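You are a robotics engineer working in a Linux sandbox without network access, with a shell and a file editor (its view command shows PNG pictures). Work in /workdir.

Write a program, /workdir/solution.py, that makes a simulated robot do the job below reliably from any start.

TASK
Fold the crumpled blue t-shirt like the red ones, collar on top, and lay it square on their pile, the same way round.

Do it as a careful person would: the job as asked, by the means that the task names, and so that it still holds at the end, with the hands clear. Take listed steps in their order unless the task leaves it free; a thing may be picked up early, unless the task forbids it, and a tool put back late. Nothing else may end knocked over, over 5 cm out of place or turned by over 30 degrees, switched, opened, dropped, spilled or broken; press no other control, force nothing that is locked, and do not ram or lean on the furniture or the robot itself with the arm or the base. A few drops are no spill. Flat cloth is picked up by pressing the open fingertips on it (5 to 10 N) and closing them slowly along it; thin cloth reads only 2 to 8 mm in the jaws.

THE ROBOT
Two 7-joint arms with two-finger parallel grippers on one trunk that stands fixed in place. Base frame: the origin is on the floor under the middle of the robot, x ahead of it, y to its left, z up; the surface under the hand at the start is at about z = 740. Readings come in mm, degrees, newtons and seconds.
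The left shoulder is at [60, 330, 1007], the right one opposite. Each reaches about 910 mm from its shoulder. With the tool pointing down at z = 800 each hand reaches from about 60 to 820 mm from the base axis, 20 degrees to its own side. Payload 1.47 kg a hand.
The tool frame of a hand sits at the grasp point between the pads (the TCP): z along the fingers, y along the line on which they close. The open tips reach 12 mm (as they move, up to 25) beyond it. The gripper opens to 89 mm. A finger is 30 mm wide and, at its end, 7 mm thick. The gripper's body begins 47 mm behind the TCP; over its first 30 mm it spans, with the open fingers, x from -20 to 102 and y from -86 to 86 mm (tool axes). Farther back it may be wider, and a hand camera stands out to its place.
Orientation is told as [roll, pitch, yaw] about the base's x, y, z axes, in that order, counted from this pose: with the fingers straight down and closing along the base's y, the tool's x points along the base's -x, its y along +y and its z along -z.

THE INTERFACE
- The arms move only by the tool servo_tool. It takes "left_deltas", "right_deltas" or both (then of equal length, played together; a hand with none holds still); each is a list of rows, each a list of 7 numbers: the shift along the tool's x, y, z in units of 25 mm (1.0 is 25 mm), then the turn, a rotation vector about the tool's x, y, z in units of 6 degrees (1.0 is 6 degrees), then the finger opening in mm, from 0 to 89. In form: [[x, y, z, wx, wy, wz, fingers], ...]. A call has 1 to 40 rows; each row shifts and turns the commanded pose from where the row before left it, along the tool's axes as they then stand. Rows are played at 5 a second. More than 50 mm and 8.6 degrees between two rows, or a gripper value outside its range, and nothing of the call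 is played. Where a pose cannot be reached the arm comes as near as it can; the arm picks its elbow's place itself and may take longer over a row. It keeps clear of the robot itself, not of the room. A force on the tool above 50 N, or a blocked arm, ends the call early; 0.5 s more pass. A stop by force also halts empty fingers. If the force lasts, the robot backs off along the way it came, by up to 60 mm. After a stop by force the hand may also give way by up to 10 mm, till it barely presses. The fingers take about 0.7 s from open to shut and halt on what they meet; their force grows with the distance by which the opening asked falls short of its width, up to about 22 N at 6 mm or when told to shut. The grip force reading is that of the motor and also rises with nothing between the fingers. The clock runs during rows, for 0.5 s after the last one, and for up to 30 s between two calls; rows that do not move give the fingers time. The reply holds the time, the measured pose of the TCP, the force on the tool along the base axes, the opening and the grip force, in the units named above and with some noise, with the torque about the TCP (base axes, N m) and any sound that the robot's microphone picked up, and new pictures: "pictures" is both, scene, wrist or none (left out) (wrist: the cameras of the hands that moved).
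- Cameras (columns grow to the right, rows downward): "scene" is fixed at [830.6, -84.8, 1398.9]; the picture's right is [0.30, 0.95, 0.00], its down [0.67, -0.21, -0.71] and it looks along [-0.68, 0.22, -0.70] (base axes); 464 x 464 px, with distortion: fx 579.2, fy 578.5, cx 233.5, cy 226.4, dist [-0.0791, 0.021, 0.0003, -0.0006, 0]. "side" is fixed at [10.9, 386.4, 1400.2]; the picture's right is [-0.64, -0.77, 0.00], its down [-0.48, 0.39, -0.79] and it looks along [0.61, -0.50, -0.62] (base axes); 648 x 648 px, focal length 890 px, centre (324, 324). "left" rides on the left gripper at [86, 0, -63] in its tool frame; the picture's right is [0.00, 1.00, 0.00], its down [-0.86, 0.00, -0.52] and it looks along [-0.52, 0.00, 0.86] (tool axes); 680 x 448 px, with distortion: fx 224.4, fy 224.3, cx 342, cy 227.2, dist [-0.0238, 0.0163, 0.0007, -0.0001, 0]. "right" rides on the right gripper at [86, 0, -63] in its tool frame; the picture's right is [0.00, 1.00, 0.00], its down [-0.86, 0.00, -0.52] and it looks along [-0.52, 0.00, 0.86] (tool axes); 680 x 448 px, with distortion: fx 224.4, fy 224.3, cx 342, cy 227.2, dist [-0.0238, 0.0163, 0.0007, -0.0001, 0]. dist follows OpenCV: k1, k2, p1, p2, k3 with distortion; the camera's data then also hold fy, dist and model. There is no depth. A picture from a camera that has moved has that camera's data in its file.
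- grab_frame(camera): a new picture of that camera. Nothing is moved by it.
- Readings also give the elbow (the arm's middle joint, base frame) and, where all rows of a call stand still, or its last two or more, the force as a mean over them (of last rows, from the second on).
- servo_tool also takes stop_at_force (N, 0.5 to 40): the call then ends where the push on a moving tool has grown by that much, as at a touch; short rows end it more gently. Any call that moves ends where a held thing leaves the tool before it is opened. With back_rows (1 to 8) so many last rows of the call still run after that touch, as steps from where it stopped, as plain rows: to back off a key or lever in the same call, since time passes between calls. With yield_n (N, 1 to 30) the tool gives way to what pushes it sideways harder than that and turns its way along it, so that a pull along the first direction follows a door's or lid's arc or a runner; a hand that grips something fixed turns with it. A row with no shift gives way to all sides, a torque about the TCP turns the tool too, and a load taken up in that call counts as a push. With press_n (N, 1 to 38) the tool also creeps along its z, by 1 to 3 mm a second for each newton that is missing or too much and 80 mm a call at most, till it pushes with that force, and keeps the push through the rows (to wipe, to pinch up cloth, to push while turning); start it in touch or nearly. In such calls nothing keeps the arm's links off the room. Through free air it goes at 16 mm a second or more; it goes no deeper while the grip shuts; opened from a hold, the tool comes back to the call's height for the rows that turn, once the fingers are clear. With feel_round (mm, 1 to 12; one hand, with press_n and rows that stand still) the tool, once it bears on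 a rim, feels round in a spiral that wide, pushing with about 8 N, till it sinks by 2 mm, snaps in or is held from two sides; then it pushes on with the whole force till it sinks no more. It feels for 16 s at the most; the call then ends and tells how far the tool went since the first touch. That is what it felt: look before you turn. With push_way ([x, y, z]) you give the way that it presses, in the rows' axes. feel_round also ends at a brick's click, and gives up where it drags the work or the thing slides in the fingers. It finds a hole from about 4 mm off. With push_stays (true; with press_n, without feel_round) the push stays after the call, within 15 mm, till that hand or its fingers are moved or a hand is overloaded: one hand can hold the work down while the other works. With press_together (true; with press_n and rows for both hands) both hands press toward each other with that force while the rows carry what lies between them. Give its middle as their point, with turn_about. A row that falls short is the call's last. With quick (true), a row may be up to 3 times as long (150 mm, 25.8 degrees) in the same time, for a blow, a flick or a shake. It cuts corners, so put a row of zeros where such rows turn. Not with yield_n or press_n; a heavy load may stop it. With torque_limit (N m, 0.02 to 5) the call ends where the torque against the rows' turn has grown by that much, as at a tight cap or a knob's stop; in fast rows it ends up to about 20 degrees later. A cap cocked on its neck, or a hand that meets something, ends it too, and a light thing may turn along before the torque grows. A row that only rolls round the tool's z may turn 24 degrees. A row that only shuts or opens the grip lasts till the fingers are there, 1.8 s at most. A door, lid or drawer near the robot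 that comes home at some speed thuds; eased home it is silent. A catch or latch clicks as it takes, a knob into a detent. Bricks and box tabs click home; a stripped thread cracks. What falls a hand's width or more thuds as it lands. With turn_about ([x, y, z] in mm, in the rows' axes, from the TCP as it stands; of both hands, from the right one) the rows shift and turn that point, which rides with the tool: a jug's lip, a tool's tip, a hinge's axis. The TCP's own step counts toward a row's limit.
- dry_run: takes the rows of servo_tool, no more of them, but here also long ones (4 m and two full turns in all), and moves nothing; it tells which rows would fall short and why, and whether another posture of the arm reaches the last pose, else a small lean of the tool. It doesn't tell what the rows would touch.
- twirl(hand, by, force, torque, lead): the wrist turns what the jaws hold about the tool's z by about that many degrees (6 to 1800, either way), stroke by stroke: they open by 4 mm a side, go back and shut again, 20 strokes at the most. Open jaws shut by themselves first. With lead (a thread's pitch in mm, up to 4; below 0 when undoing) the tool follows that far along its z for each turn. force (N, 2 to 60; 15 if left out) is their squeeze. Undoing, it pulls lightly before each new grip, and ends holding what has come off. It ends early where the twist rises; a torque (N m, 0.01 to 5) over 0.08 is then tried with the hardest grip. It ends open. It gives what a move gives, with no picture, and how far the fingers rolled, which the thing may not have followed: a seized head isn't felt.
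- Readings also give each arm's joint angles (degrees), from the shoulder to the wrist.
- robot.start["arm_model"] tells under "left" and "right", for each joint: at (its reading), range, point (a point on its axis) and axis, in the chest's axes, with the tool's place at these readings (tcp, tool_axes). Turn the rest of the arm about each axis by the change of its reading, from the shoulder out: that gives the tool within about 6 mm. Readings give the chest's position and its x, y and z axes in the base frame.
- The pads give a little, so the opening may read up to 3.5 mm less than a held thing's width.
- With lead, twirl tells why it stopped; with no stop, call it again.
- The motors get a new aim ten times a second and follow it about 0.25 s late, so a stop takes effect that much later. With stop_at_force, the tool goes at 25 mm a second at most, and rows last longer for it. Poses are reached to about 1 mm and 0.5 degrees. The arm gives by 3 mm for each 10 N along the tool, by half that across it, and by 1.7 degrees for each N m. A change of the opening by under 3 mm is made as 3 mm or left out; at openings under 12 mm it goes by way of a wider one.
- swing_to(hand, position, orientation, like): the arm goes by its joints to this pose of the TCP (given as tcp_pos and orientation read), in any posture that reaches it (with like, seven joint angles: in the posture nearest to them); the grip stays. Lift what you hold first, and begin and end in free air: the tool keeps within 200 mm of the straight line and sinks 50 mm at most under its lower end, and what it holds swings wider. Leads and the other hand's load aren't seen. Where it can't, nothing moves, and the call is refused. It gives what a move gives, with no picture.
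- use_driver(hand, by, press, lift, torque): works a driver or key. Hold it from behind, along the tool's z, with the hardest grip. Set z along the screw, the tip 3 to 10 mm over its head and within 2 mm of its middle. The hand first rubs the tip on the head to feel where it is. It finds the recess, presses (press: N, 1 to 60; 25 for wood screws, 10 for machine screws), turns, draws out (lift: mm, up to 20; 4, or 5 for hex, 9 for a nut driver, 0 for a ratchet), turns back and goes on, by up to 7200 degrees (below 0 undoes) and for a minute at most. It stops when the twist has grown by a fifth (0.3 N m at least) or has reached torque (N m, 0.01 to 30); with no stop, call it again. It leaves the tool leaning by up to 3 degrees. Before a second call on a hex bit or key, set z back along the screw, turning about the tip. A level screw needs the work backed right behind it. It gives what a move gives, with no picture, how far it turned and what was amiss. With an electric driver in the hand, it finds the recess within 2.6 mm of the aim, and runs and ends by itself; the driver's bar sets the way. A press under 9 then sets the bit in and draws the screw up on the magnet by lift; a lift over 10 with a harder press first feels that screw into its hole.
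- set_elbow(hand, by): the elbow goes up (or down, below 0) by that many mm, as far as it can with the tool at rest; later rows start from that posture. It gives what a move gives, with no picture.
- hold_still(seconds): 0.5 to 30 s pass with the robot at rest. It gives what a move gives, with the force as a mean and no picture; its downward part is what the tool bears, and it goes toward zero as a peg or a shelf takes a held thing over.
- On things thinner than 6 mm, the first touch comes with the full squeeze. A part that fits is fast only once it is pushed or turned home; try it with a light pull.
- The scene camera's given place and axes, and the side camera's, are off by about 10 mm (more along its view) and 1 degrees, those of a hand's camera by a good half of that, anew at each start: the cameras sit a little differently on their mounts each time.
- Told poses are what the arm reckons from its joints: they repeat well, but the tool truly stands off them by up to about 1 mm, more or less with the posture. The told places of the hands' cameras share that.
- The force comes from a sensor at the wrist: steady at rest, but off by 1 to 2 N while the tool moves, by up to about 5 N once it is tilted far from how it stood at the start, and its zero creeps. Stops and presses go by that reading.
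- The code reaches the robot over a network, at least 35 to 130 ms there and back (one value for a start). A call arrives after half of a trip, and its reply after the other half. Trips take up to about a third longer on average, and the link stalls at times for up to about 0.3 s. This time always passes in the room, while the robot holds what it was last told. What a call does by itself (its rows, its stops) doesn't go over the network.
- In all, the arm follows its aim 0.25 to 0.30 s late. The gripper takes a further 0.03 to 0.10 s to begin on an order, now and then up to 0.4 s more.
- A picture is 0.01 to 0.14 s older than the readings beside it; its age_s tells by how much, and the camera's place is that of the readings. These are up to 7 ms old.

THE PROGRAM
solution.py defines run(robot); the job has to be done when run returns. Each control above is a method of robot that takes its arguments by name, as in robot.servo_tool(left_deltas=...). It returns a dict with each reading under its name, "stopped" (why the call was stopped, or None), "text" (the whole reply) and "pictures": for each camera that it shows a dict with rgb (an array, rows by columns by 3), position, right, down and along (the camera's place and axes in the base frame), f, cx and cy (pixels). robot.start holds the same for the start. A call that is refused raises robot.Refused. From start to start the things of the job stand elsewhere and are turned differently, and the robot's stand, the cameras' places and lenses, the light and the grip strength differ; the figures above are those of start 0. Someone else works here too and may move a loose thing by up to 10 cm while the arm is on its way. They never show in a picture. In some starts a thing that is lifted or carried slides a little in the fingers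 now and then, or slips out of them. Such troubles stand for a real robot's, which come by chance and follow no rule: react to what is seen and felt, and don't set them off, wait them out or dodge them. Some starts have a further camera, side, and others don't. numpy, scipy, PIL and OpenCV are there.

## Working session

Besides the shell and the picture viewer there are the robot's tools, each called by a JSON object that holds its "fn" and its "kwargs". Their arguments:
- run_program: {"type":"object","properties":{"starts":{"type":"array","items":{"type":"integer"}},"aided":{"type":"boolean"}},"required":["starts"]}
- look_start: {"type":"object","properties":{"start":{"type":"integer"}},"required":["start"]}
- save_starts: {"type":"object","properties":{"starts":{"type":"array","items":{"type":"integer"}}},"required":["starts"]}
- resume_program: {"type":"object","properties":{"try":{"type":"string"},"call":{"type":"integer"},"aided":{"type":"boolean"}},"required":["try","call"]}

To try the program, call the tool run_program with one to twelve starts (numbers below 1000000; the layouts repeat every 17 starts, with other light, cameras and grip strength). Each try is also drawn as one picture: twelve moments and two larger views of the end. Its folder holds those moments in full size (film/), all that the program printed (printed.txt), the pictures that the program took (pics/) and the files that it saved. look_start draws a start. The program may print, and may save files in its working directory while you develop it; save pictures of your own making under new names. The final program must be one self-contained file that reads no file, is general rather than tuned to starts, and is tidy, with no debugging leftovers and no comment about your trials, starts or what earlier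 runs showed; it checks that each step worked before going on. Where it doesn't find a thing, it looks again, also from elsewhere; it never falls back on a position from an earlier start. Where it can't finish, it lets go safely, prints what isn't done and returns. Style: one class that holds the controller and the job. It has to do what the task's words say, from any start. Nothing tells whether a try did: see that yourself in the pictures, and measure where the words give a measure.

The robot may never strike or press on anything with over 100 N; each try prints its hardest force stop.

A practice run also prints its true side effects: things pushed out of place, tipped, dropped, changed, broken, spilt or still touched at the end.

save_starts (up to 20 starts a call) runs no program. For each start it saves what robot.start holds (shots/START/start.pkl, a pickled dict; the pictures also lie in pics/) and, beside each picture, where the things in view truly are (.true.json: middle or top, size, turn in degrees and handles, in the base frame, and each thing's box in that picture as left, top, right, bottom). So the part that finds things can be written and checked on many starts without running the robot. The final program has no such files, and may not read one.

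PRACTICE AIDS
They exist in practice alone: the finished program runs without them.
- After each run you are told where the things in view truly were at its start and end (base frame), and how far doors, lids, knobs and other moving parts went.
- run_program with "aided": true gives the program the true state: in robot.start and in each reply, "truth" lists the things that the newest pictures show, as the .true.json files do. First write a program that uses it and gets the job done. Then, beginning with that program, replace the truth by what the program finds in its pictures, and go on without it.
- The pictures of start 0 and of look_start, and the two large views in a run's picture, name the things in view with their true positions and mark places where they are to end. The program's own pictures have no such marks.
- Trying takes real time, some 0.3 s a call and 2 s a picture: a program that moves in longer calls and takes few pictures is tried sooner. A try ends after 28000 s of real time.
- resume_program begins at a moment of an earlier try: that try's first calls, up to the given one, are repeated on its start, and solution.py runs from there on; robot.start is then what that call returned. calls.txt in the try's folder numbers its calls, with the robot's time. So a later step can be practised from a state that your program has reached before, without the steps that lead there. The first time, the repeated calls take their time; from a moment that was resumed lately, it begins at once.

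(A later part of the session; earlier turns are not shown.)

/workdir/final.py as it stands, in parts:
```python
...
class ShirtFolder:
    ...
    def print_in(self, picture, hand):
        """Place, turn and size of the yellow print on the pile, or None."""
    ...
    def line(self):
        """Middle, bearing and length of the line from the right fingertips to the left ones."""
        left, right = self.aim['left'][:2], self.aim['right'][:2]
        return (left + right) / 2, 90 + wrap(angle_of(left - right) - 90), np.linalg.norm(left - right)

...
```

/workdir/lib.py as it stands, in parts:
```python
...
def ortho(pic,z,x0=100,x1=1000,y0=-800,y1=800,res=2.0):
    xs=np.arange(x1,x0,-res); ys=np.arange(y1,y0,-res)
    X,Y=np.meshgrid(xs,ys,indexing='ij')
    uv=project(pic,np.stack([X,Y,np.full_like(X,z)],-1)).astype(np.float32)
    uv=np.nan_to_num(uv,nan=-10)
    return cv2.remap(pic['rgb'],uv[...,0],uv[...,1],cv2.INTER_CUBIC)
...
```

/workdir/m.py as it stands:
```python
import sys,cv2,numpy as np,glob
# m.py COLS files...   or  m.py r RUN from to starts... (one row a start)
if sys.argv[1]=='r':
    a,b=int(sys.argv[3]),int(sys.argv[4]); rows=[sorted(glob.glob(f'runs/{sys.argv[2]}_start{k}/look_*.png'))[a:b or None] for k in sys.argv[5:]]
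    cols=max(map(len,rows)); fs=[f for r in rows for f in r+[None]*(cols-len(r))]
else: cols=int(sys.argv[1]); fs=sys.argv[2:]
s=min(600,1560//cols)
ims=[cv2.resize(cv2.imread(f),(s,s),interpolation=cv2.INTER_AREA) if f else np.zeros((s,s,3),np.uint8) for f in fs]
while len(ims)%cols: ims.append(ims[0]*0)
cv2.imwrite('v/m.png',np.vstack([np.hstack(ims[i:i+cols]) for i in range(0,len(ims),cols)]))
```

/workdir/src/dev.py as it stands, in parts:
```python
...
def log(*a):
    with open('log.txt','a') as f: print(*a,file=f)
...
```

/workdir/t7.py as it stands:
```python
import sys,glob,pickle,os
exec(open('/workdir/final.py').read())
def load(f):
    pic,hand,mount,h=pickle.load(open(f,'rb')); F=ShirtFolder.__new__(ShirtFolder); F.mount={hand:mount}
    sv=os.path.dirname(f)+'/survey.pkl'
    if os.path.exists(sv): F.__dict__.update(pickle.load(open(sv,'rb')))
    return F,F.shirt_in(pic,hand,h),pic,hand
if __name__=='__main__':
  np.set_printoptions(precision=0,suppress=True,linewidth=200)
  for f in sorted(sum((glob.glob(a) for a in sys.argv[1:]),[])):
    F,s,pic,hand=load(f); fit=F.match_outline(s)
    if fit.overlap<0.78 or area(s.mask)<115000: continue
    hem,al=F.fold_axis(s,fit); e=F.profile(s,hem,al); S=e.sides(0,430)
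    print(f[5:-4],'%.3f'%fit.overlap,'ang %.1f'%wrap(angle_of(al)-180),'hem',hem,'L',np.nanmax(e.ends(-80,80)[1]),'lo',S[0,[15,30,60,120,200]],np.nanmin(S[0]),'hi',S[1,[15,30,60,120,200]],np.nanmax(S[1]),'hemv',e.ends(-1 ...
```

View /workdir/v/m1.png

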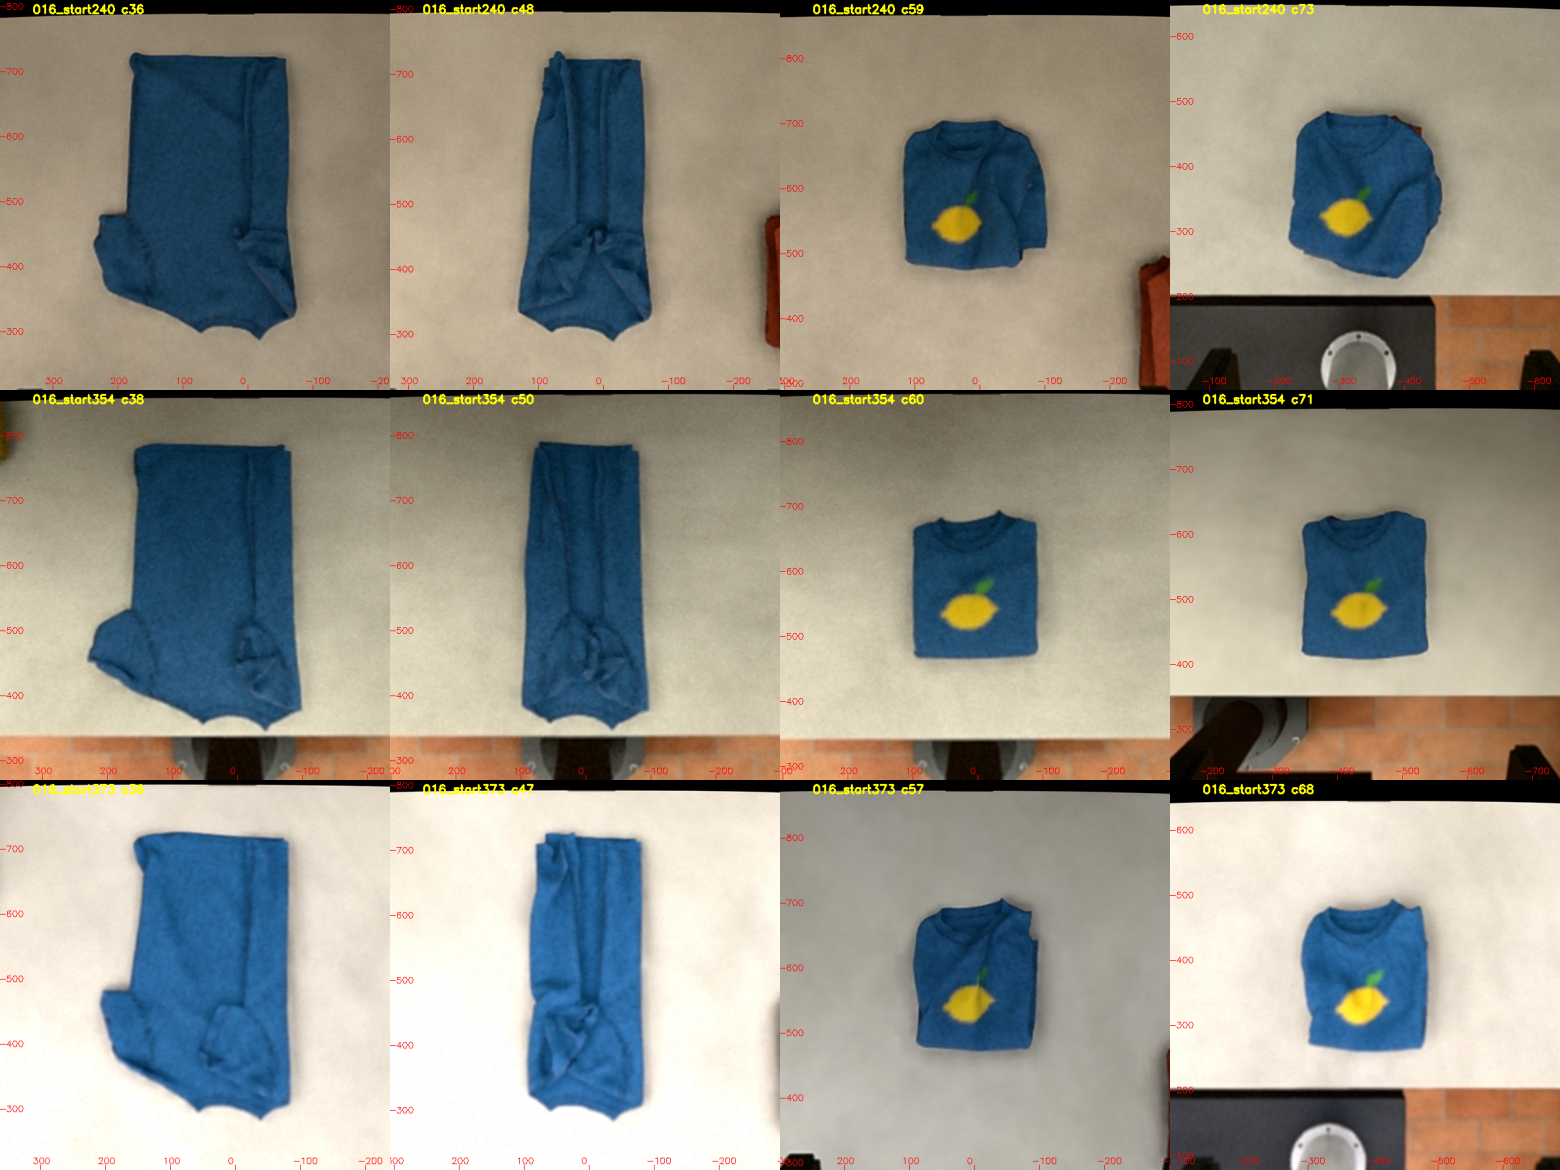

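```bash
cd /workdir; cut -c1-260 runs/016_start249/log.txt | head -60; python3 m.py r 016 0 0 249; cat lib.py | head -60
```

```text
1 t=3.0 re=4 n10 l 400,361,1024 o0,0,-180 F0,0,-0 w88.8| r 476,-390,1188 o-0,14,180 F-1,0,0 w88.8| 
  J grab_frame 2 -0,-27,-4,133,-2,74,-3 | 16,-21,-20,104,-6,82,-3
  = print_in (centre=516,-396 angle=-85.7 area=3.42e+03)
  = pile_in (centre=573,-394 angle=-1.02e-14 length=214 width=176)
  = edge_in 379
survey m:0 p:(centre=573,-394 angle=-1.02e-14 length=214 width=176) t:379 f:1 c:409
3 t=5.7 re=10 n5 l 401,369,1025 o0,0,180 F-0,-0,-0 w88.8| r 536,-12,1188 o0,14,180 F-0,0,-0 w88.8| 
  J grab_frame 4 -0,-27,-5,133,-2,74,-4 | 31,15,8,65,-11,89,38
  = shirt 4 (centre=593,-13.5 face_up=False whole=True) area 33452.0
   TRUTH [[612, -26, 741], [595, 38, 741], [583, 79, 745], [641, -104, 741], [627, 95, 741]] 0.24 813.0
  = match_outline (overlap=0.232 hem=377,-13.5 along=1,0)
  = lies_ready False
  = match_outline (overlap=0.232 hem=377,-13.5 along=1,0)
>> pinch [l:(edge=597,120 out=0.00426,1) r:(edge=659,-135 out=0.431,-0.902)] 
5 t=8.0 re=20 n6 l 597,118,841 o3,0,180 F1,-0,1 w48.4| r 661,-140,843 o-4,-0,-155 F0,-1,2 w48.4| 
  = find_edge 597,128
  = find_edge 658,-134
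6 t=9.9 re=45 n6 l 596,127,765 o4,0,180 F-0,-0,4 w48.4| r 657,-128,765 o-4,0,-154 F-1,-0,5 w48.8| 
7 t=10.7 re=61 n1 l 596,127,765 o4,0,180 F-0,-0,5 w48.4| r 656,-129,764 o-4,0,-154 F-1,0,5 w48.8| 
8 t=17.3 re=262 n6 l 598,103,768 o4,0,180 F-2,2,10 w4.3| r 648,-108,768 o-4,0,-154 F-1,-2,10 w3.6| 
9 t=21.7 re=364 n13 l 571,97,1246 o0,14,156 F-0,-1,-0 w3.6| r 609,-91,1244 o0,20,-156 F-1,0,-0 w3.6| 
10 t=24.5 re=428 n34 l 561,140,1246 o0,14,156 F0,-2,0 w3.6| r 619,-135,1244 o-0,20,-157 F-1,2,-0 w3.6| stopped in row 11 (left hand): the force
11 t=29.1 re=510 n18 l 477,362,903 o0,0,-176 F1,-0,0 w3.6| r 700,245,907 o0,46,-138 F-2,0,0 w3.6| 
12 t=30.7 re=530 n4 l 477,363,974 o0,0,-176 F0,-0,-0 w39.6| r 699,245,978 o0,48,-138 F-1,0,0 w39.6| 
13 t=33.2 re=538 n8 l 552,209,1189 o0,14,180 F0,-1,0 w88.8| r 400,-370,1024 o-0,0,180 F-0,0,0 w88.8| 
  J grab_frame 14 8,-2,7,87,-3,82,15 | 2,-27,-8,133,-3,74,-3
  = shirt 14 (centre=593,251 face_up=False whole=True) area 75764.0
   TRUTH [[761, 141, 747], [570, 76, 742], [471, 326, 741], [730, 278, 754], [552, 393, 752]] 0.51 789.0
  = match_outline (overlap=0.531 hem=451,418 along=0.688,-0.726)
>> pinch [l:(edge=766,146 out=0.707,-0.707) r:(edge=559,81.4 out=-0.707,-0.707) 54] 
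15 t=36.5 re=545 n7 l 770,237,922 o4,28,98 F0,-1,0 w54.0| r 558,10,911 o-3,-0,135 F-0,0,0 w54.0|  !!left hand out of reach, approached as far as the arm can: row 6 (row 6: the arm is stretched; short by 8.0 mm and 2.0 degrees)
  = find_edge 766,146
>> put_down [] 
16 t=39.3 re=548 n6 l 400,369,1026 o-0,0,-180 F0,-0,0 w88.8| r 552,2,1186 o0,14,-180 F-0,0,0 w88.8| 
  J grab_frame 17 -11,-27,4,133,2,74,-8 | 24,21,20,57,-17,92,40
  = shirt 17 (centre=592,252 face_up=False whole=True) area 76568.0
   TRUTH [[761, 141, 747], [570, 76, 742], [471, 326, 741], [730, 278, 754], [552, 393, 752]] 0.51 789.0
18 t=42.3 re=552 n5 l 539,264,1185 o0,14,180 F0,-1,1 w88.8| r 400,-370,1026 o0,0,-180 F0,0,0 w88.8| 
  J grab_frame 19 -7,-8,14,93,0,80,7 | -1,-27,-5,133,-3,74,-4
  = shirt 19 (centre=594,250 face_up=False whole=True) area 75468.0
   TRUTH [[761, 141, 747], [570, 76, 742], [471, 326, 741], [730, 278, 754], [552, 393, 752]] 0.51 789.0
  = match_outline (overlap=0.529 hem=449,411 along=0.669,-0.743)
  = lies_ready False
  = match_outline (overlap=0.529 hem=449,411 along=0.669,-0.743)
>> pinch [l:(edge=514,437 out=-0.31,0.951) r:(edge=775,235 out=0.998,0.0698)] 
>> put_down [] 
20 t=44.7 re=556 n5 l 400,370,1024 o0,0,-180 F0,0,-0 w88.8| r 555,2,1188 o0,14,180 F-0,1,-0 w88.8| 
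  J grab_frame 21 -10,-27,3,133,2,74,-8 | 22,23,24,55,-18,94,41
  = shirt 21 (centre=592,251 face_up=False whole=True) area 76504.0
   TRUTH [[761, 141, 747], [570, 76, 742], [471, 326, 741], [730, 278, 754], [552, 393, 752]] 0.51 789.0
22 t=46.7 re=560 n5 l 539,261,1188 o-0,14,180 F1,0,0 w88.8| r 399,-371,1025 o-0,0,180 F-1,0,-0 w88.8| 
  J grab_frame 23 -6,-7,14,92,-1,81,8 | -1,-27,-5,133,-2,74,-5
  = shirt 23 (centre=595,249 face_up=False whole=True) area 75600.0
   TRUTH [[761, 141, 747], [570, 76, 742], [471, 326, 741], [730, 278, 754], [552, 393, 752]] 0.51 789.0
  = match_outline (overlap=0.528 hem=450,410 along=0.669,-0.743)
  = lies_ready False
  = match_outline (overlap=0.528 hem=450,410 along=0.669,-0.743)
>> pinch [l:(edge=516,437 out=-0.312,0.95) r:(edge=775,236 out=0.997,0.0757)] 
>> put_down [] 
import numpy as np, cv2, time, pickle, os
def log(*a):
    with open('log.txt','a') as f: print(*a,file=f)
from scipy.spatial.transform import Rotation as Rot
R0=np.diag([-1.,1.,-1.])
def rpy(r=0,p=0,y=0):
    return Rot.from_euler('xyz',[r,p,y],degrees=True).as_matrix()@R0
def torpy(R):
    return Rot.from_matrix(R@R0).as_euler('xyz',degrees=True)
def project(pic,P):
    P=np.asarray(P,float); d=P-np.asarray(pic['position'])
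    z=d@np.asarray(pic['along']); z=np.where(z>1,z,np.nan)
    x=d@np.asarray(pic['right'])/z; y=d@np.asarray(pic['down'])/z
    if 'dist' in pic:
        k1,k2,p1,p2,k3=pic['dist']; r2=x*x+y*y
        g=1+k1*r2+k2*r2*r2+k3*r2**3
        x,y=x*g+2*p1*x*y+p2*(r2+2*x*x), y*g+p1*(r2+2*y*y)+2*p2*x*y
    return np.stack([pic['cx']+pic['f']*x,pic['cy']+pic.get('fy',pic['f'])*y],-1)
def rays(pic,uv):
    uv=np.asarray(uv,float).reshape(-1,1,2)
    K=np.array([[pic['f'],0,pic['cx']],[0,pic.get('fy',pic['f']),pic['cy']],[0,0,1]])
    n=cv2.undistortPoints(uv,K,np.asarray(pic.get('dist',np.zeros(5)),float)).reshape(-1,2)
    return n[:,:1]*np.asarray(pic['right'])+n[:,1:]*np.asarray(pic['down'])+np.asarray(pic['along'])
def onplane(pic,uv,z):
    d=rays(pic,uv); o=np.asarray(pic['position'])
    return o+d*((z-o[2])/d[:,2:3])
def ortho(pic,z,x0=100,x1=1000,y0=-800,y1=800,res=2.0):
    xs=np.arange(x1,x0,-res); ys=np.arange(y1,y0,-res)
    X,Y=np.meshgrid(xs,ys,indexing='ij')
    uv=project(pic,np.stack([X,Y,np.full_like(X,z)],-1)).astype(np.float32)
    uv=np.nan_to_num(uv,nan=-10)
    return cv2.remap(pic['rgb'],uv[...,0],uv[...,1],cv2.INTER_CUBIC)
class Bot:
    def __init__(s,robot):
        s.r=robot; s.last=robot.start; s.g={h:s.last[h+'_gripper_width'] for h in('left','right')}
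        for h in s.g:
            s.g[h]=0. if s.last[h+'_grip_force']>5 or s.g[h]<3 else min(89.,s.g[h])
        s.n=0; s.t0=time.time()
    def pos(s,h): return np.array(s.last[h+'_tcp_pos'],float)
    def rot(s,h): return rpy(*s.last[h+'_orientation'])
    def rows(s,h,path):
        p,R=s.pos(h),s.rot(h); out=[]
        for q,Q,g in path:
            out.append([*map(float,R.T@(q-p)/25),*map(float,np.degrees(Rot.from_matrix(R.T@Q).as_rotvec())/6),float(g)])
            p,R=q,Q
        return out
    def play(s,paths,**kw):
        n=len(next(iter(paths.values())))
        for i in range(0,n,40):
            a={h+'_deltas':s.rows(h,p[i:i+40]) for h,p in paths.items()}
            s.last=s.r.servo_tool(**a,**kw)
            if s.last['stopped']: break
        for h,p in paths.items(): s.g[h]=p[-1][2]
        s.say()
        return s.last
    def say(s):
        L=s.last
        s.n+=1; I=lambda v:','.join('%.0f'%a for a in v)
        log('%d t=%.1f real=%.0f'%(s.n,L['clock'],time.time()-s.t0),*['%s %s o%s F%s w%.1f|'%(h[0],I(L[h+'_tcp_pos']),I(L[h+'_orientation']),I(L[h+'_wrist_force']),L[h+'_gripper_width']) for h in('left','right')],(L['stopped'] or '')[:70],*[l[:6]+l[l.find('('):][:80] for l in L['text'].split(chr(10)) if 'short' in l or 'could not' in l])
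    def move(s,left=None,right=None,step=40,turn=8,n=1,**kw):
```

View /workdir/v/m.png

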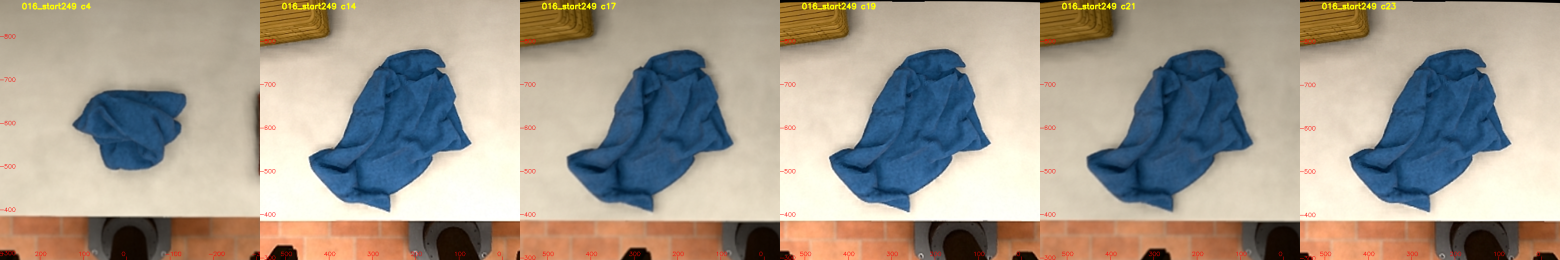

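```bash
cd /workdir; python3 - <<'E'
import json,glob
for k in range(17):
    seen={}
    for f in sorted(glob.glob(f'shots/{k}/pics/*.true.json')):
        d=json.load(open(f)); d=d if isinstance(d,list) else d.get('things',d)
        for t in d:
            seen[(t['name'],str(t.get('middle',t.get('top'))))]={a:b for a,b in t.items() if a in('middle','top','size','turn','turn_deg')}
    print(k,[ (n[0][:12],list(v.values())) for n,v in seen.items() if 'blue' not in n[0]])
E
ls shots/3/pics; python3 - <<'E'
import cv2,numpy as np
r=[]
for k in (3,9):
    ims=[cv2.imread(f'/workdir/shots/{k}/pics/000_{c}.png') for c in('scene','left','right')]
    r.append(np.hstack([cv2.resize(i,(int(i.shape[1]*380/i.shape[0]),380)) for i in ims]))
cv2.imwrite('/workdir/v/m.png',np.vstack(r))
E
```

```text
0 [('folded red t', [[189.0, 229.0, 21.0]])]
1 [('folded red t', [[189.0, 229.0, 21.0]])]
2 [('folded red t', [[189.0, 229.0, 21.0]])]
3 []
4 [('folded red t', [[189.0, 229.0, 21.0]])]
5 [('folded red t', [[189.0, 229.0, 21.0]])]
6 [('folded red t', [[189.0, 229.0, 21.0]])]
7 [('folded red t', [[189.0, 229.0, 21.0]])]
8 [('folded red t', [[189.0, 229.0, 21.0]])]
9 [('folded red t', [[189.0, 229.0, 21.0]])]
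10 [('folded red t', [[189.0, 229.0, 21.0]])]
11 [('folded red t', [[189.0, 229.0, 21.0]])]
12 [('folded red t', [[189.0, 229.0, 21.0]])]
13 [('folded red t', [[189.0, 229.0, 21.0]])]
14 [('folded red t', [[189.0, 229.0, 21.0]])]
15 [('folded red t', [[189.0, 229.0, 21.0]])]
16 [('folded red t', [[189.0, 229.0, 21.0]])]
000_left.json
000_left.png
000_left.true.json
000_right.json
000_right.png
000_right.true.json
000_scene.json
000_scene.png
000_scene.true.json
000_side.json
000_side.png
000_side.true.json
```

View /workdir/v/m.png

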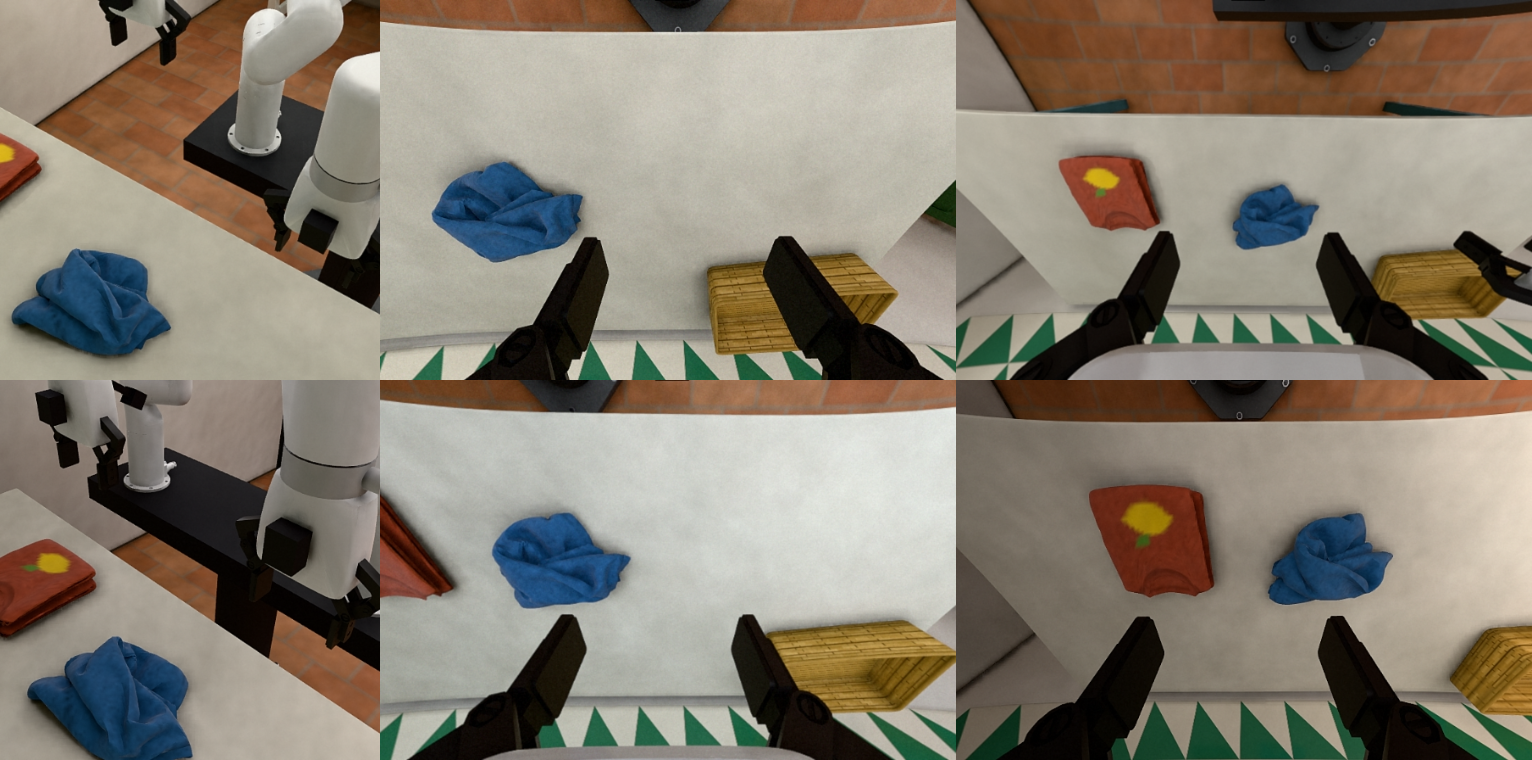

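```bash
cd /workdir; python3 - <<'E'
import cv2,numpy as np,pickle,lib
r=[]
for k,c in ((3,'left'),(3,'right'),(9,'left')):
    st=pickle.load(open(f'shots/{k}/start.pkl','rb')); o=lib.ortho(st['pictures'][c],740,200,1100,-1100,900,2.0)[:,:,::-1].copy()
    for x in range(200,1101,100): v=(1100-x)//2; cv2.line(o,(0,v),(1000,v),(0,0,255),1) if x%200==0 else None; cv2.putText(o,str(x),(2,v),0,0.4,(0,255,255))
    for y in range(-1100,901,100): u=(900-y)//2; cv2.line(o,(u,0),(u,450),(0,0,255),1) if y%200==0 else None; cv2.putText(o,str(y),(u,445),0,0.4,(0,255,255))
    r.append(o)
cv2.imwrite('v/m.png',np.vstack(r))
E
```

```text
(no output)
```

View /workdir/v/m.png

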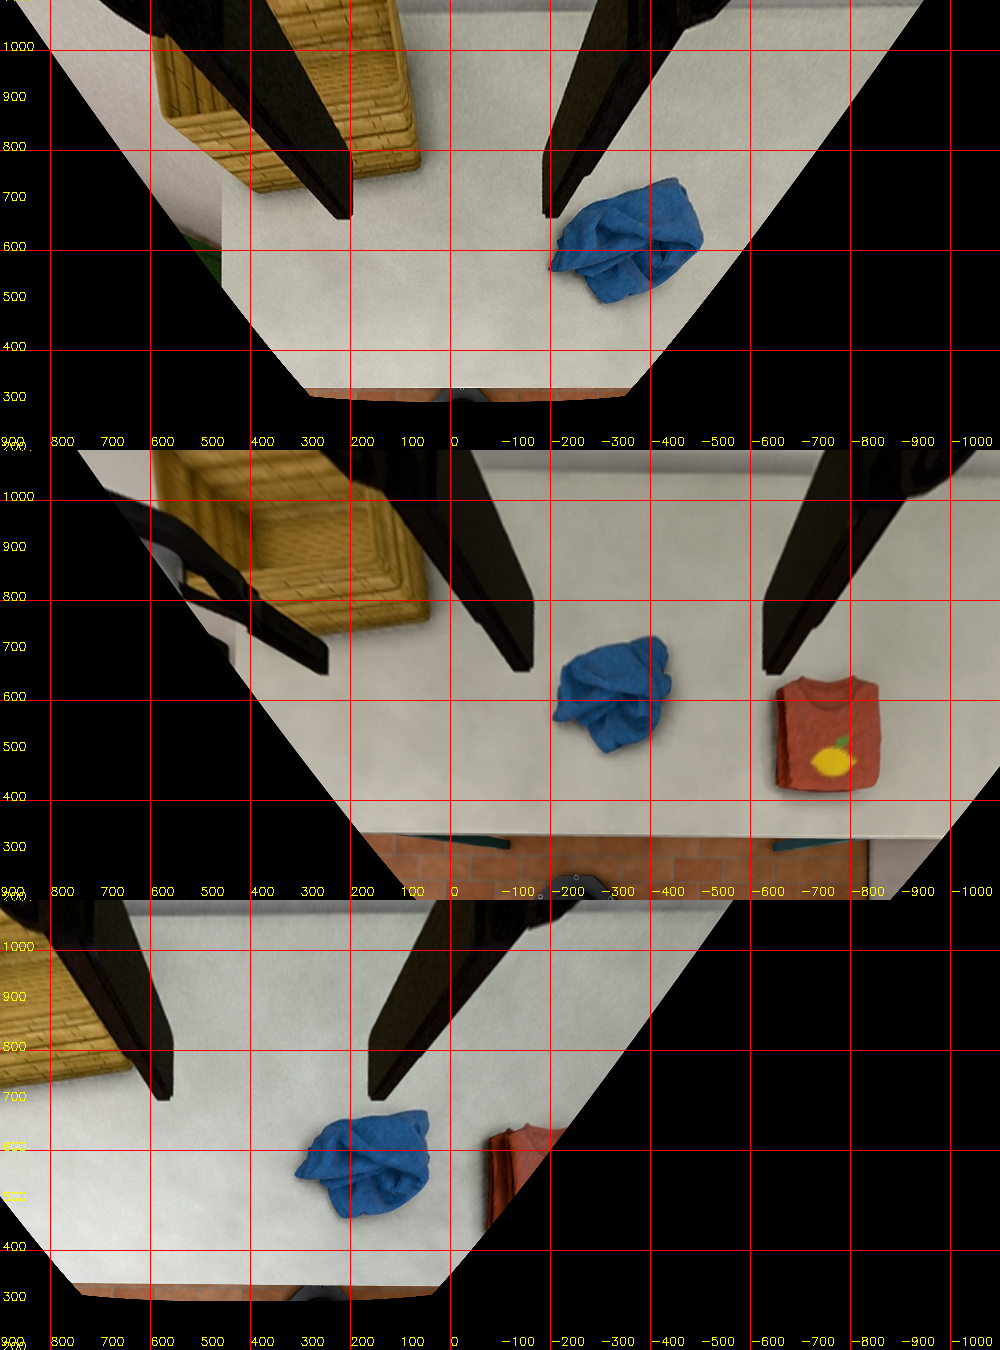

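```bash
cd /workdir; python3 - <<'E'
import glob,re,numpy as np
PILES=[(425,-295),(525,-344),(375,-345),(525,-700),(425,-395),(425,-245),(425,-345),(475,-394),(475,-245),(525,-145),(425,-295),(575,-394),(475,-394),(425,-245),(525,-444),(375,-295),(375,-395)]
for d in sorted(glob.glob('runs/01[46]_start*')):
    k=int(d.split('start')[1]); t=open(d+'/log.txt').read(); P=np.array(PILES[k%17])
    a=re.findall(r'print_in \(centre=([-\d.]+),([-\d.]+) angle=([-\d.]+) area=([\de.+]+)',t); b=re.findall(r'pile_in \(centre=([-\d.]+),([-\d.]+) angle=([-\d.e]+) length=(\d+) width=(\d+)',t)
    print(d[5:],k%17,'print',[(np.array(x[:2],float)-P).tolist()+[x[2]] for x in a],'pile',(np.array(b[0][:2],float)-P).tolist(),'%.1f'%float(b[0][2]),b[0][3:])
E
python3 t9.py 014; grep -h "folded red" -A12 shots/0/pics/000_right.true.json | head -60 | tr -d ' \n'
```

```text
014_start109 7 print [[-65.0, 0.0, '-83.5'], [-57.0, 2.0, '-85.8']] pile [-6.0, 2.0] 0.0 ('214', '176')
014_start127 8 print [[-56.0, 0.0, '-82.9'], [-59.0, -1.0, '-84.6']] pile [3.0, 2.0] 0.0 ('216', '178')
014_start132 13 print [[-58.0, 1.0, '-84.7'], [-60.0, -3.0, '-84.7']] pile [1.0, 4.0] -0.0 ('216', '178')
014_start136 0 print [[-60.0, 0.0, '-84'], [-62.0, -1.0, '-84']] pile [-2.0, 2.0] 0.0 ('214', '178')
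014_start18 1 print [[-60.0, -1.0, '-84.2']] pile [-1.0, 2.0] 0.0 ('216', '176')
014_start28 11 print [[-58.0, -1.0, '-84.8'], [-60.0, 6.0, '-86.8'], [-58.0, -3.0, '-85.1']] pile [0.0, 0.0] 1.2 ('212', '177')
014_start36 2 print [[-59.0, 1.0, '-84'], [-61.0, -3.0, '-83.8']] pile [1.0, 4.0] 0.0 ('216', '178')
014_start46 12 print [[-56.0, 3.0, '-84'], [-61.0, -2.0, '-87']] pile [3.0, 4.0] 0.0 ('216', '176')
014_start55 4 print [[-59.0, 0.0, '-84.9'], [-55.0, 0.0, '-86.5'], [-62.0, -2.0, '-85.6']] pile [0.0, 2.0] -0.0 ('214', '178')
014_start73 5 print [[-60.0, -1.0, '-84.2']] pile [-2.0, 1.0] -0.0 ('214', '176')
014_start91 6 print [[-59.0, -1.0, '-84.8'], [-59.0, 2.0, '-87.2'], [-62.0, -2.0, '-86.2']] pile [0.0, 1.0] 0.0 ('214', '176')
014_start99 14 print [[-59.0, -5.0, '-84.3']] pile [-2.0, -2.0] -0.0 ('214', '176')
016_start204 0 print [[-57.0, 5.0, '-83.3']] pile [1.0, 6.0] 0.0 ('216', '178')
016_start222 1 print [[-59.0, -3.0, '-83.7'], [-62.0, -3.0, '-84']] pile [-1.0, 0.0] -0.0 ('216', '176')
016_start240 2 print [[-59.0, 0.0, '-83.8'], [-55.0, 4.0, '-83.6'], [-56.0, -4.0, '-50.7']] pile [0.0, 3.0] 0.0 ('218', '176')
016_start249 11 print [[-59.0, -2.0, '-85.7']] pile [-2.0, 0.0] -0.0 ('214', '176')
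016_start259 4 print [[-60.0, 2.0, '-84.7']] pile [-2.0, 4.0] 0.0 ('214', '178')
016_start277 5 print [[-59.0, 0.0, '-84.5']] pile [-1.0, 2.0] 0.0 ('216', '178')
016_start295 6 print [[-58.0, 1.0, '-83.9']] pile [0.0, 4.0] -0.0 ('214', '178')
016_start313 7 print [[-59.0, 2.0, '-84.6'], [-61.0, 0.0, '-85']] pile [-1.0, 5.0] 0.0 ('216', '178')
016_start338 15 print [[-58.0, -3.0, '-85.3']] pile [0.0, -1.0] -0.0 ('214', '176')
016_start354 14 print [[-59.0, 2.0, '-84'], [-56.0, 3.0, '-86.6'], [-63.0, -1.0, '-85.9']] pile [-1.0, 5.0] 0.0 ('216', '178')
016_start373 16 print [[-60.0, 4.0, '-85.7'], [-57.0, 2.0, '-86.1']] pile [0.0, 5.0] 0.0 ('214', '176')
016_start384 10 print [[-57.0, 0.0, '-84.5']] pile [1.0, 2.0] -0.0 ('216', '178')
28 table [220. 224.] pile [221. 226.] a3 fill 0.88 mid [  1. -13.] | out R [22. 28. 24. 16.] L [-18.  -2.  -2. -12.] near [-8. -1. -6.] far [ -4.  -2. -11. -21. -33.] | seen [ 0. -0.] 1.2
36 table [203. 221.] pile [208. 232.] a2 fill 0.90 mid [4. 8.] | out R [ 2.  2. -0. -4.] L [ 8.  8. 18. 16.] near [-8. -3. -8.] far [-10.  -6.  -1. -10. -10.] | seen [1. 4.] 0.0
46 table [174. 222.] pile [176. 232.] a2 fill 0.91 mid [ 3. -6.] | out R [ 0. -0. -4. -2.] L [-16. -16. -14. -24.] near [-10.  -3.  -2.] far [ -8.   4.  -9. -10. -24.] | seen [3. 4.] 0.0
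55 table [209. 218.] pile [207. 230.] a2 fill 0.88 mid [1. 3.] | out R [ 10.   6.   2. -16.] L [-8.  4. 12.  6.] near [-7. -1. -6.] far [-10.  -4.  -9. -14. -12.] | seen [0. 2.] -0.0
91 table [209. 232.] pile [213. 234.] a0 fill 0.88 mid [-11. -10.] | out R [ 2. 22. 16.  0.] L [ -6.   2.   2. -10.] near [12. 13. 10.] far [-22.  -8. -19. -14. -18.] | seen [0. 1.] 0.0
109 table [170. 214.] pile [182. 220.] a-1 fill 0.88 mid [-1. -7.] | out R [ -4.  -4.   2. -16.] L [-16. -12. -14. -16.] near [-8. -3. -6.] far [-14.  -8. -37. -12. -22.] | seen [-6.  2.] 0.0
127 table [168. 217.] pile [168. 219.] a-8 fill 0.87 mid [13. -0.] | out R [-24. -22.  -8.  -6.] L [-76. -14. -26. -20.] near [-14. -17. -26.] far [-12.  -8.  -5.   8. -34.] | seen [3. 2.] 0.0
132 table [170. 219.] pile [172. 224.] a-3 fill 0.90 mid [1. 2.] | out R [-14. -18.  -8.  -8.] L [ -2.  -8. -14. -24.] near [-8. -3. -9.] far [-14.  -6. -18.  -2. -36.] | seen [1. 4.] -0.0
136 table [172. 217.] pile [174. 218.] a-1 fill 0.92 mid [ 4. -6.] | out R [-6. -4. -0. -2.] L [-24. -18. -16. -14.] near [-10.  -9. -18.] far [-20. -10. -13.  -4. -16.] | seen [-2.  2.] 0.0
{"time_s":0.0,"things":[{"name":"bluet-shirt","centre":[519.0,114.0,766.0],"corners":[[404.0,134.0,745.0],[469.0,28.0,771.0],[631.0,38.0,747.0],[537.0,227.0,748.0]],"top_z":813.0,"own_corners":[[538.0,111.0,741.0],[496.0,162.0,741.0],[469.0,195.0,745.0],[595.0,51.0,741.0]],"lies_open":0.24,"neck":[503.0,228.0,741.0],"box":[398,163,526,269]},{"name":"foldedredt-shirt","centre":[425.0,-295.0,771.0],"size":[189.0,229.0,21.0],"yaw":-89.0,"tilt":0,"foot_top_z":[761.0,782.0],"box":[153,104,289,235]},{"name":"foldedredt-shirt","centre":[435.0,-290.0,750.0],"size":[189.0,229.0,21.0],"yaw":-91.0,"tilt":0,"foot_top_z":[738.0,762.0],"box":[266,113,293,231]}]}
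```

```bash
cd /workdir; cat > /tmp/p.py <<'E'
from t7 import *
for d in sorted(glob.glob('runs/01[46]_start*')):
    out=[]
    for f in sorted(glob.glob(d+'/look_*.pkl')):
        F,s,pic,hand=load(f); m=F.print_in(pic,hand)
        out.append('-' if m is None else '%s%.0f,%.0f,%.0f(%.1f)'%(hand[0],*(m.centre-F.pile.mark.centre),m.angle-F.pile.mark.angle,m.area/F.pile.mark.area))
    print(d[5:],*out)
E
PYTHONPATH=. python3 /tmp/p.py
```

```text
Traceback (most recent call last):
  File "/tmp/p.py", line 1, in <module>
    from t7 import *
  File "/workdir/t7.py", line 2, in <module>
    exec(open('/workdir/final.py').read())
    ~~~~^^^^^^^^^^^^^^^^^^^^^^^^^^^^^^^^^^
  File "<string>", line 10, in <module>
ModuleNotFoundError: No module named 'cv2'
```

```bash
cd /workdir; echo $PYTHONPATH; cp /tmp/p.py t10.py; python3 t10.py
```

```text
014_start109 l11,11,-3(0.9) l10,13,-6(0.8) r1,4,-4(0.9) r1,2,-4(0.9) r0,2,-4(0.9) r1,2,-4(0.9) r1,2,-5(0.9) r1,3,-2(0.9) r1,3,-2(0.9) r2,1,0(0.8) -
014_start127 l-1,-2,-2(1.0) l-1,-2,-3(1.0) l-1,-3,-2(1.0) l-0,-2,-2(1.0) l-2,-2,-3(1.0) l-2,-2,-3(1.0) l-2,-2,-3(1.0) l-2,-2,-3(1.0) l-1,0,-2(1.0) l-1,-1,-2(1.0) -
014_start132 l2,7,-1(1.0) l0,9,-2(1.0) l-1,6,-2(1.0) l1,8,-1(1.0) l2,9,-1(1.0) l5,7,-0(1.0) -
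014_start136 l-2,13,-4(1.0) l-2,14,-4(1.0) l-2,12,-1(1.0) l-2,12,-2(1.0) l-2,12,-2(1.0) l-3,9,-2(1.0) -
014_start18 l3,2,-2(1.0) l1,3,-4(1.0) l-0,-2,-3(1.0) l1,2,-2(1.0) l1,2,-3(1.0) l2,2,-1(1.0) l1,2,-2(1.0) l2,1,-2(1.0) l2,2,-3(1.0) l1,2,-2(1.0) l2,2,-2(1.0)
014_start28 r3,4,-3(0.9) l-0,23,-5(0.8) r4,4,-2(0.9) l2,18,-2(0.9) l1,18,-3(0.9) l1,18,-3(0.9) -
014_start36 r2,6,-1(1.0) l0,-4,-4(1.0) l1,-1,-2(1.0) l1,-4,-2(1.0) l1,-3,-2(1.0) r2,6,-2(1.0) -
014_start46 l-1,-3,-5(1.0) l-2,-4,173(0.9) r0,5,-4(0.9) l-1,-4,-4(1.0) l-2,-3,-3(1.0) r2,7,-2(0.9) -
014_start55 l7,9,-2(0.9) l5,12,-4(0.8) r1,4,-2(1.0) r0,4,-2(1.0) r0,4,-2(1.0) r1,3,-0(1.0) -
014_start73 l-1,7,-2(1.0) l-0,6,-1(1.0) l-0,6,-1(1.0) l-0,7,-1(1.0) l-0,6,-1(1.0) l-0,6,-0(1.0) l-2,6,-2(1.0) l-1,6,-1(1.0) l-3,5,-1(1.0) l-1,6,-1(1.0) l-0,7,-1(1.0) l-0,6,-1(1.0)
014_start91 l5,13,-1(1.0) l5,18,-4(0.9) l5,12,-1(1.0) l5,12,-1(1.0) l5,13,0(1.0) l5,11,-0(1.0) l5,12,-0(1.0) l7,12,0(1.0) -
014_start99 r1,3,-3(1.0) l4,13,174(0.9) r1,2,-4(1.0) r1,3,-4(1.0) r1,3,-3(1.0) r1,3,-5(1.0) r1,3,-4(1.0) r1,3,-5(1.0) r1,3,-4(1.0) r1,3,-4(1.0) r2,2,-4(1.0) r2,2,-3(1.0) r2,2,-3(1.0) r2,3,-3(1.0) r2,2,-4(1.0)
016_start204 l-2,9,-3(1.0) l-4,12,-4(0.9) l-3,8,-2(1.0) l-5,5,-2(1.0)
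016_start222 l10,3,-2(1.0) l10,3,-3(1.0) l10,2,-1(1.0) l10,2,-1(1.0) - - - - -
016_start240 r1,5,-2(1.0) l8,12,-3(0.9) l8,9,-1(1.0) l9,9,-1(0.9) l9,9,-0(1.0) l10,9,-0(1.0) -
016_start249 r0,5,-2(0.9) l2,9,-3(0.8) r0,6,-3(0.9) l2,9,-3(0.8) r1,5,-2(1.0) l2,8,-4(0.8)
016_start259 l0,2,-2(1.0) l1,4,-4(0.9) r2,5,-2(1.0) r2,5,-2(1.0)
016_start277 l-1,6,-2(1.0) l1,7,-2(1.0) l1,5,-2(1.0) l1,7,-2(1.0)
016_start295 l7,2,-1(1.0) l8,1,-4(1.0) l8,2,-1(1.0) l8,1,-2(1.0)
016_start313 l3,3,-1(1.0) l3,5,-4(0.9) r1,4,-3(1.0) l3,2,-2(1.0) - - - - -
016_start338 l5,11,-2(1.0) l5,11,-3(0.9) l5,11,-2(1.0) l5,11,-2(1.0)
016_start354 r0,8,-2(0.9) l5,14,173(0.8) r-1,10,-2(0.8) l4,10,-3(0.9) l4,10,-4(0.9) l4,10,-4(0.9) -
016_start373 r-0,8,-0(0.9) l3,7,-3(0.9) r1,10,-1(0.9) r0,10,-2(0.9) r1,10,-0(0.9) l5,4,0(1.0) -
016_start384 l-3,3,-2(1.0) l-4,3,-2(1.0) l-4,2,-0(1.0) l-3,2,-2(1.0)
```

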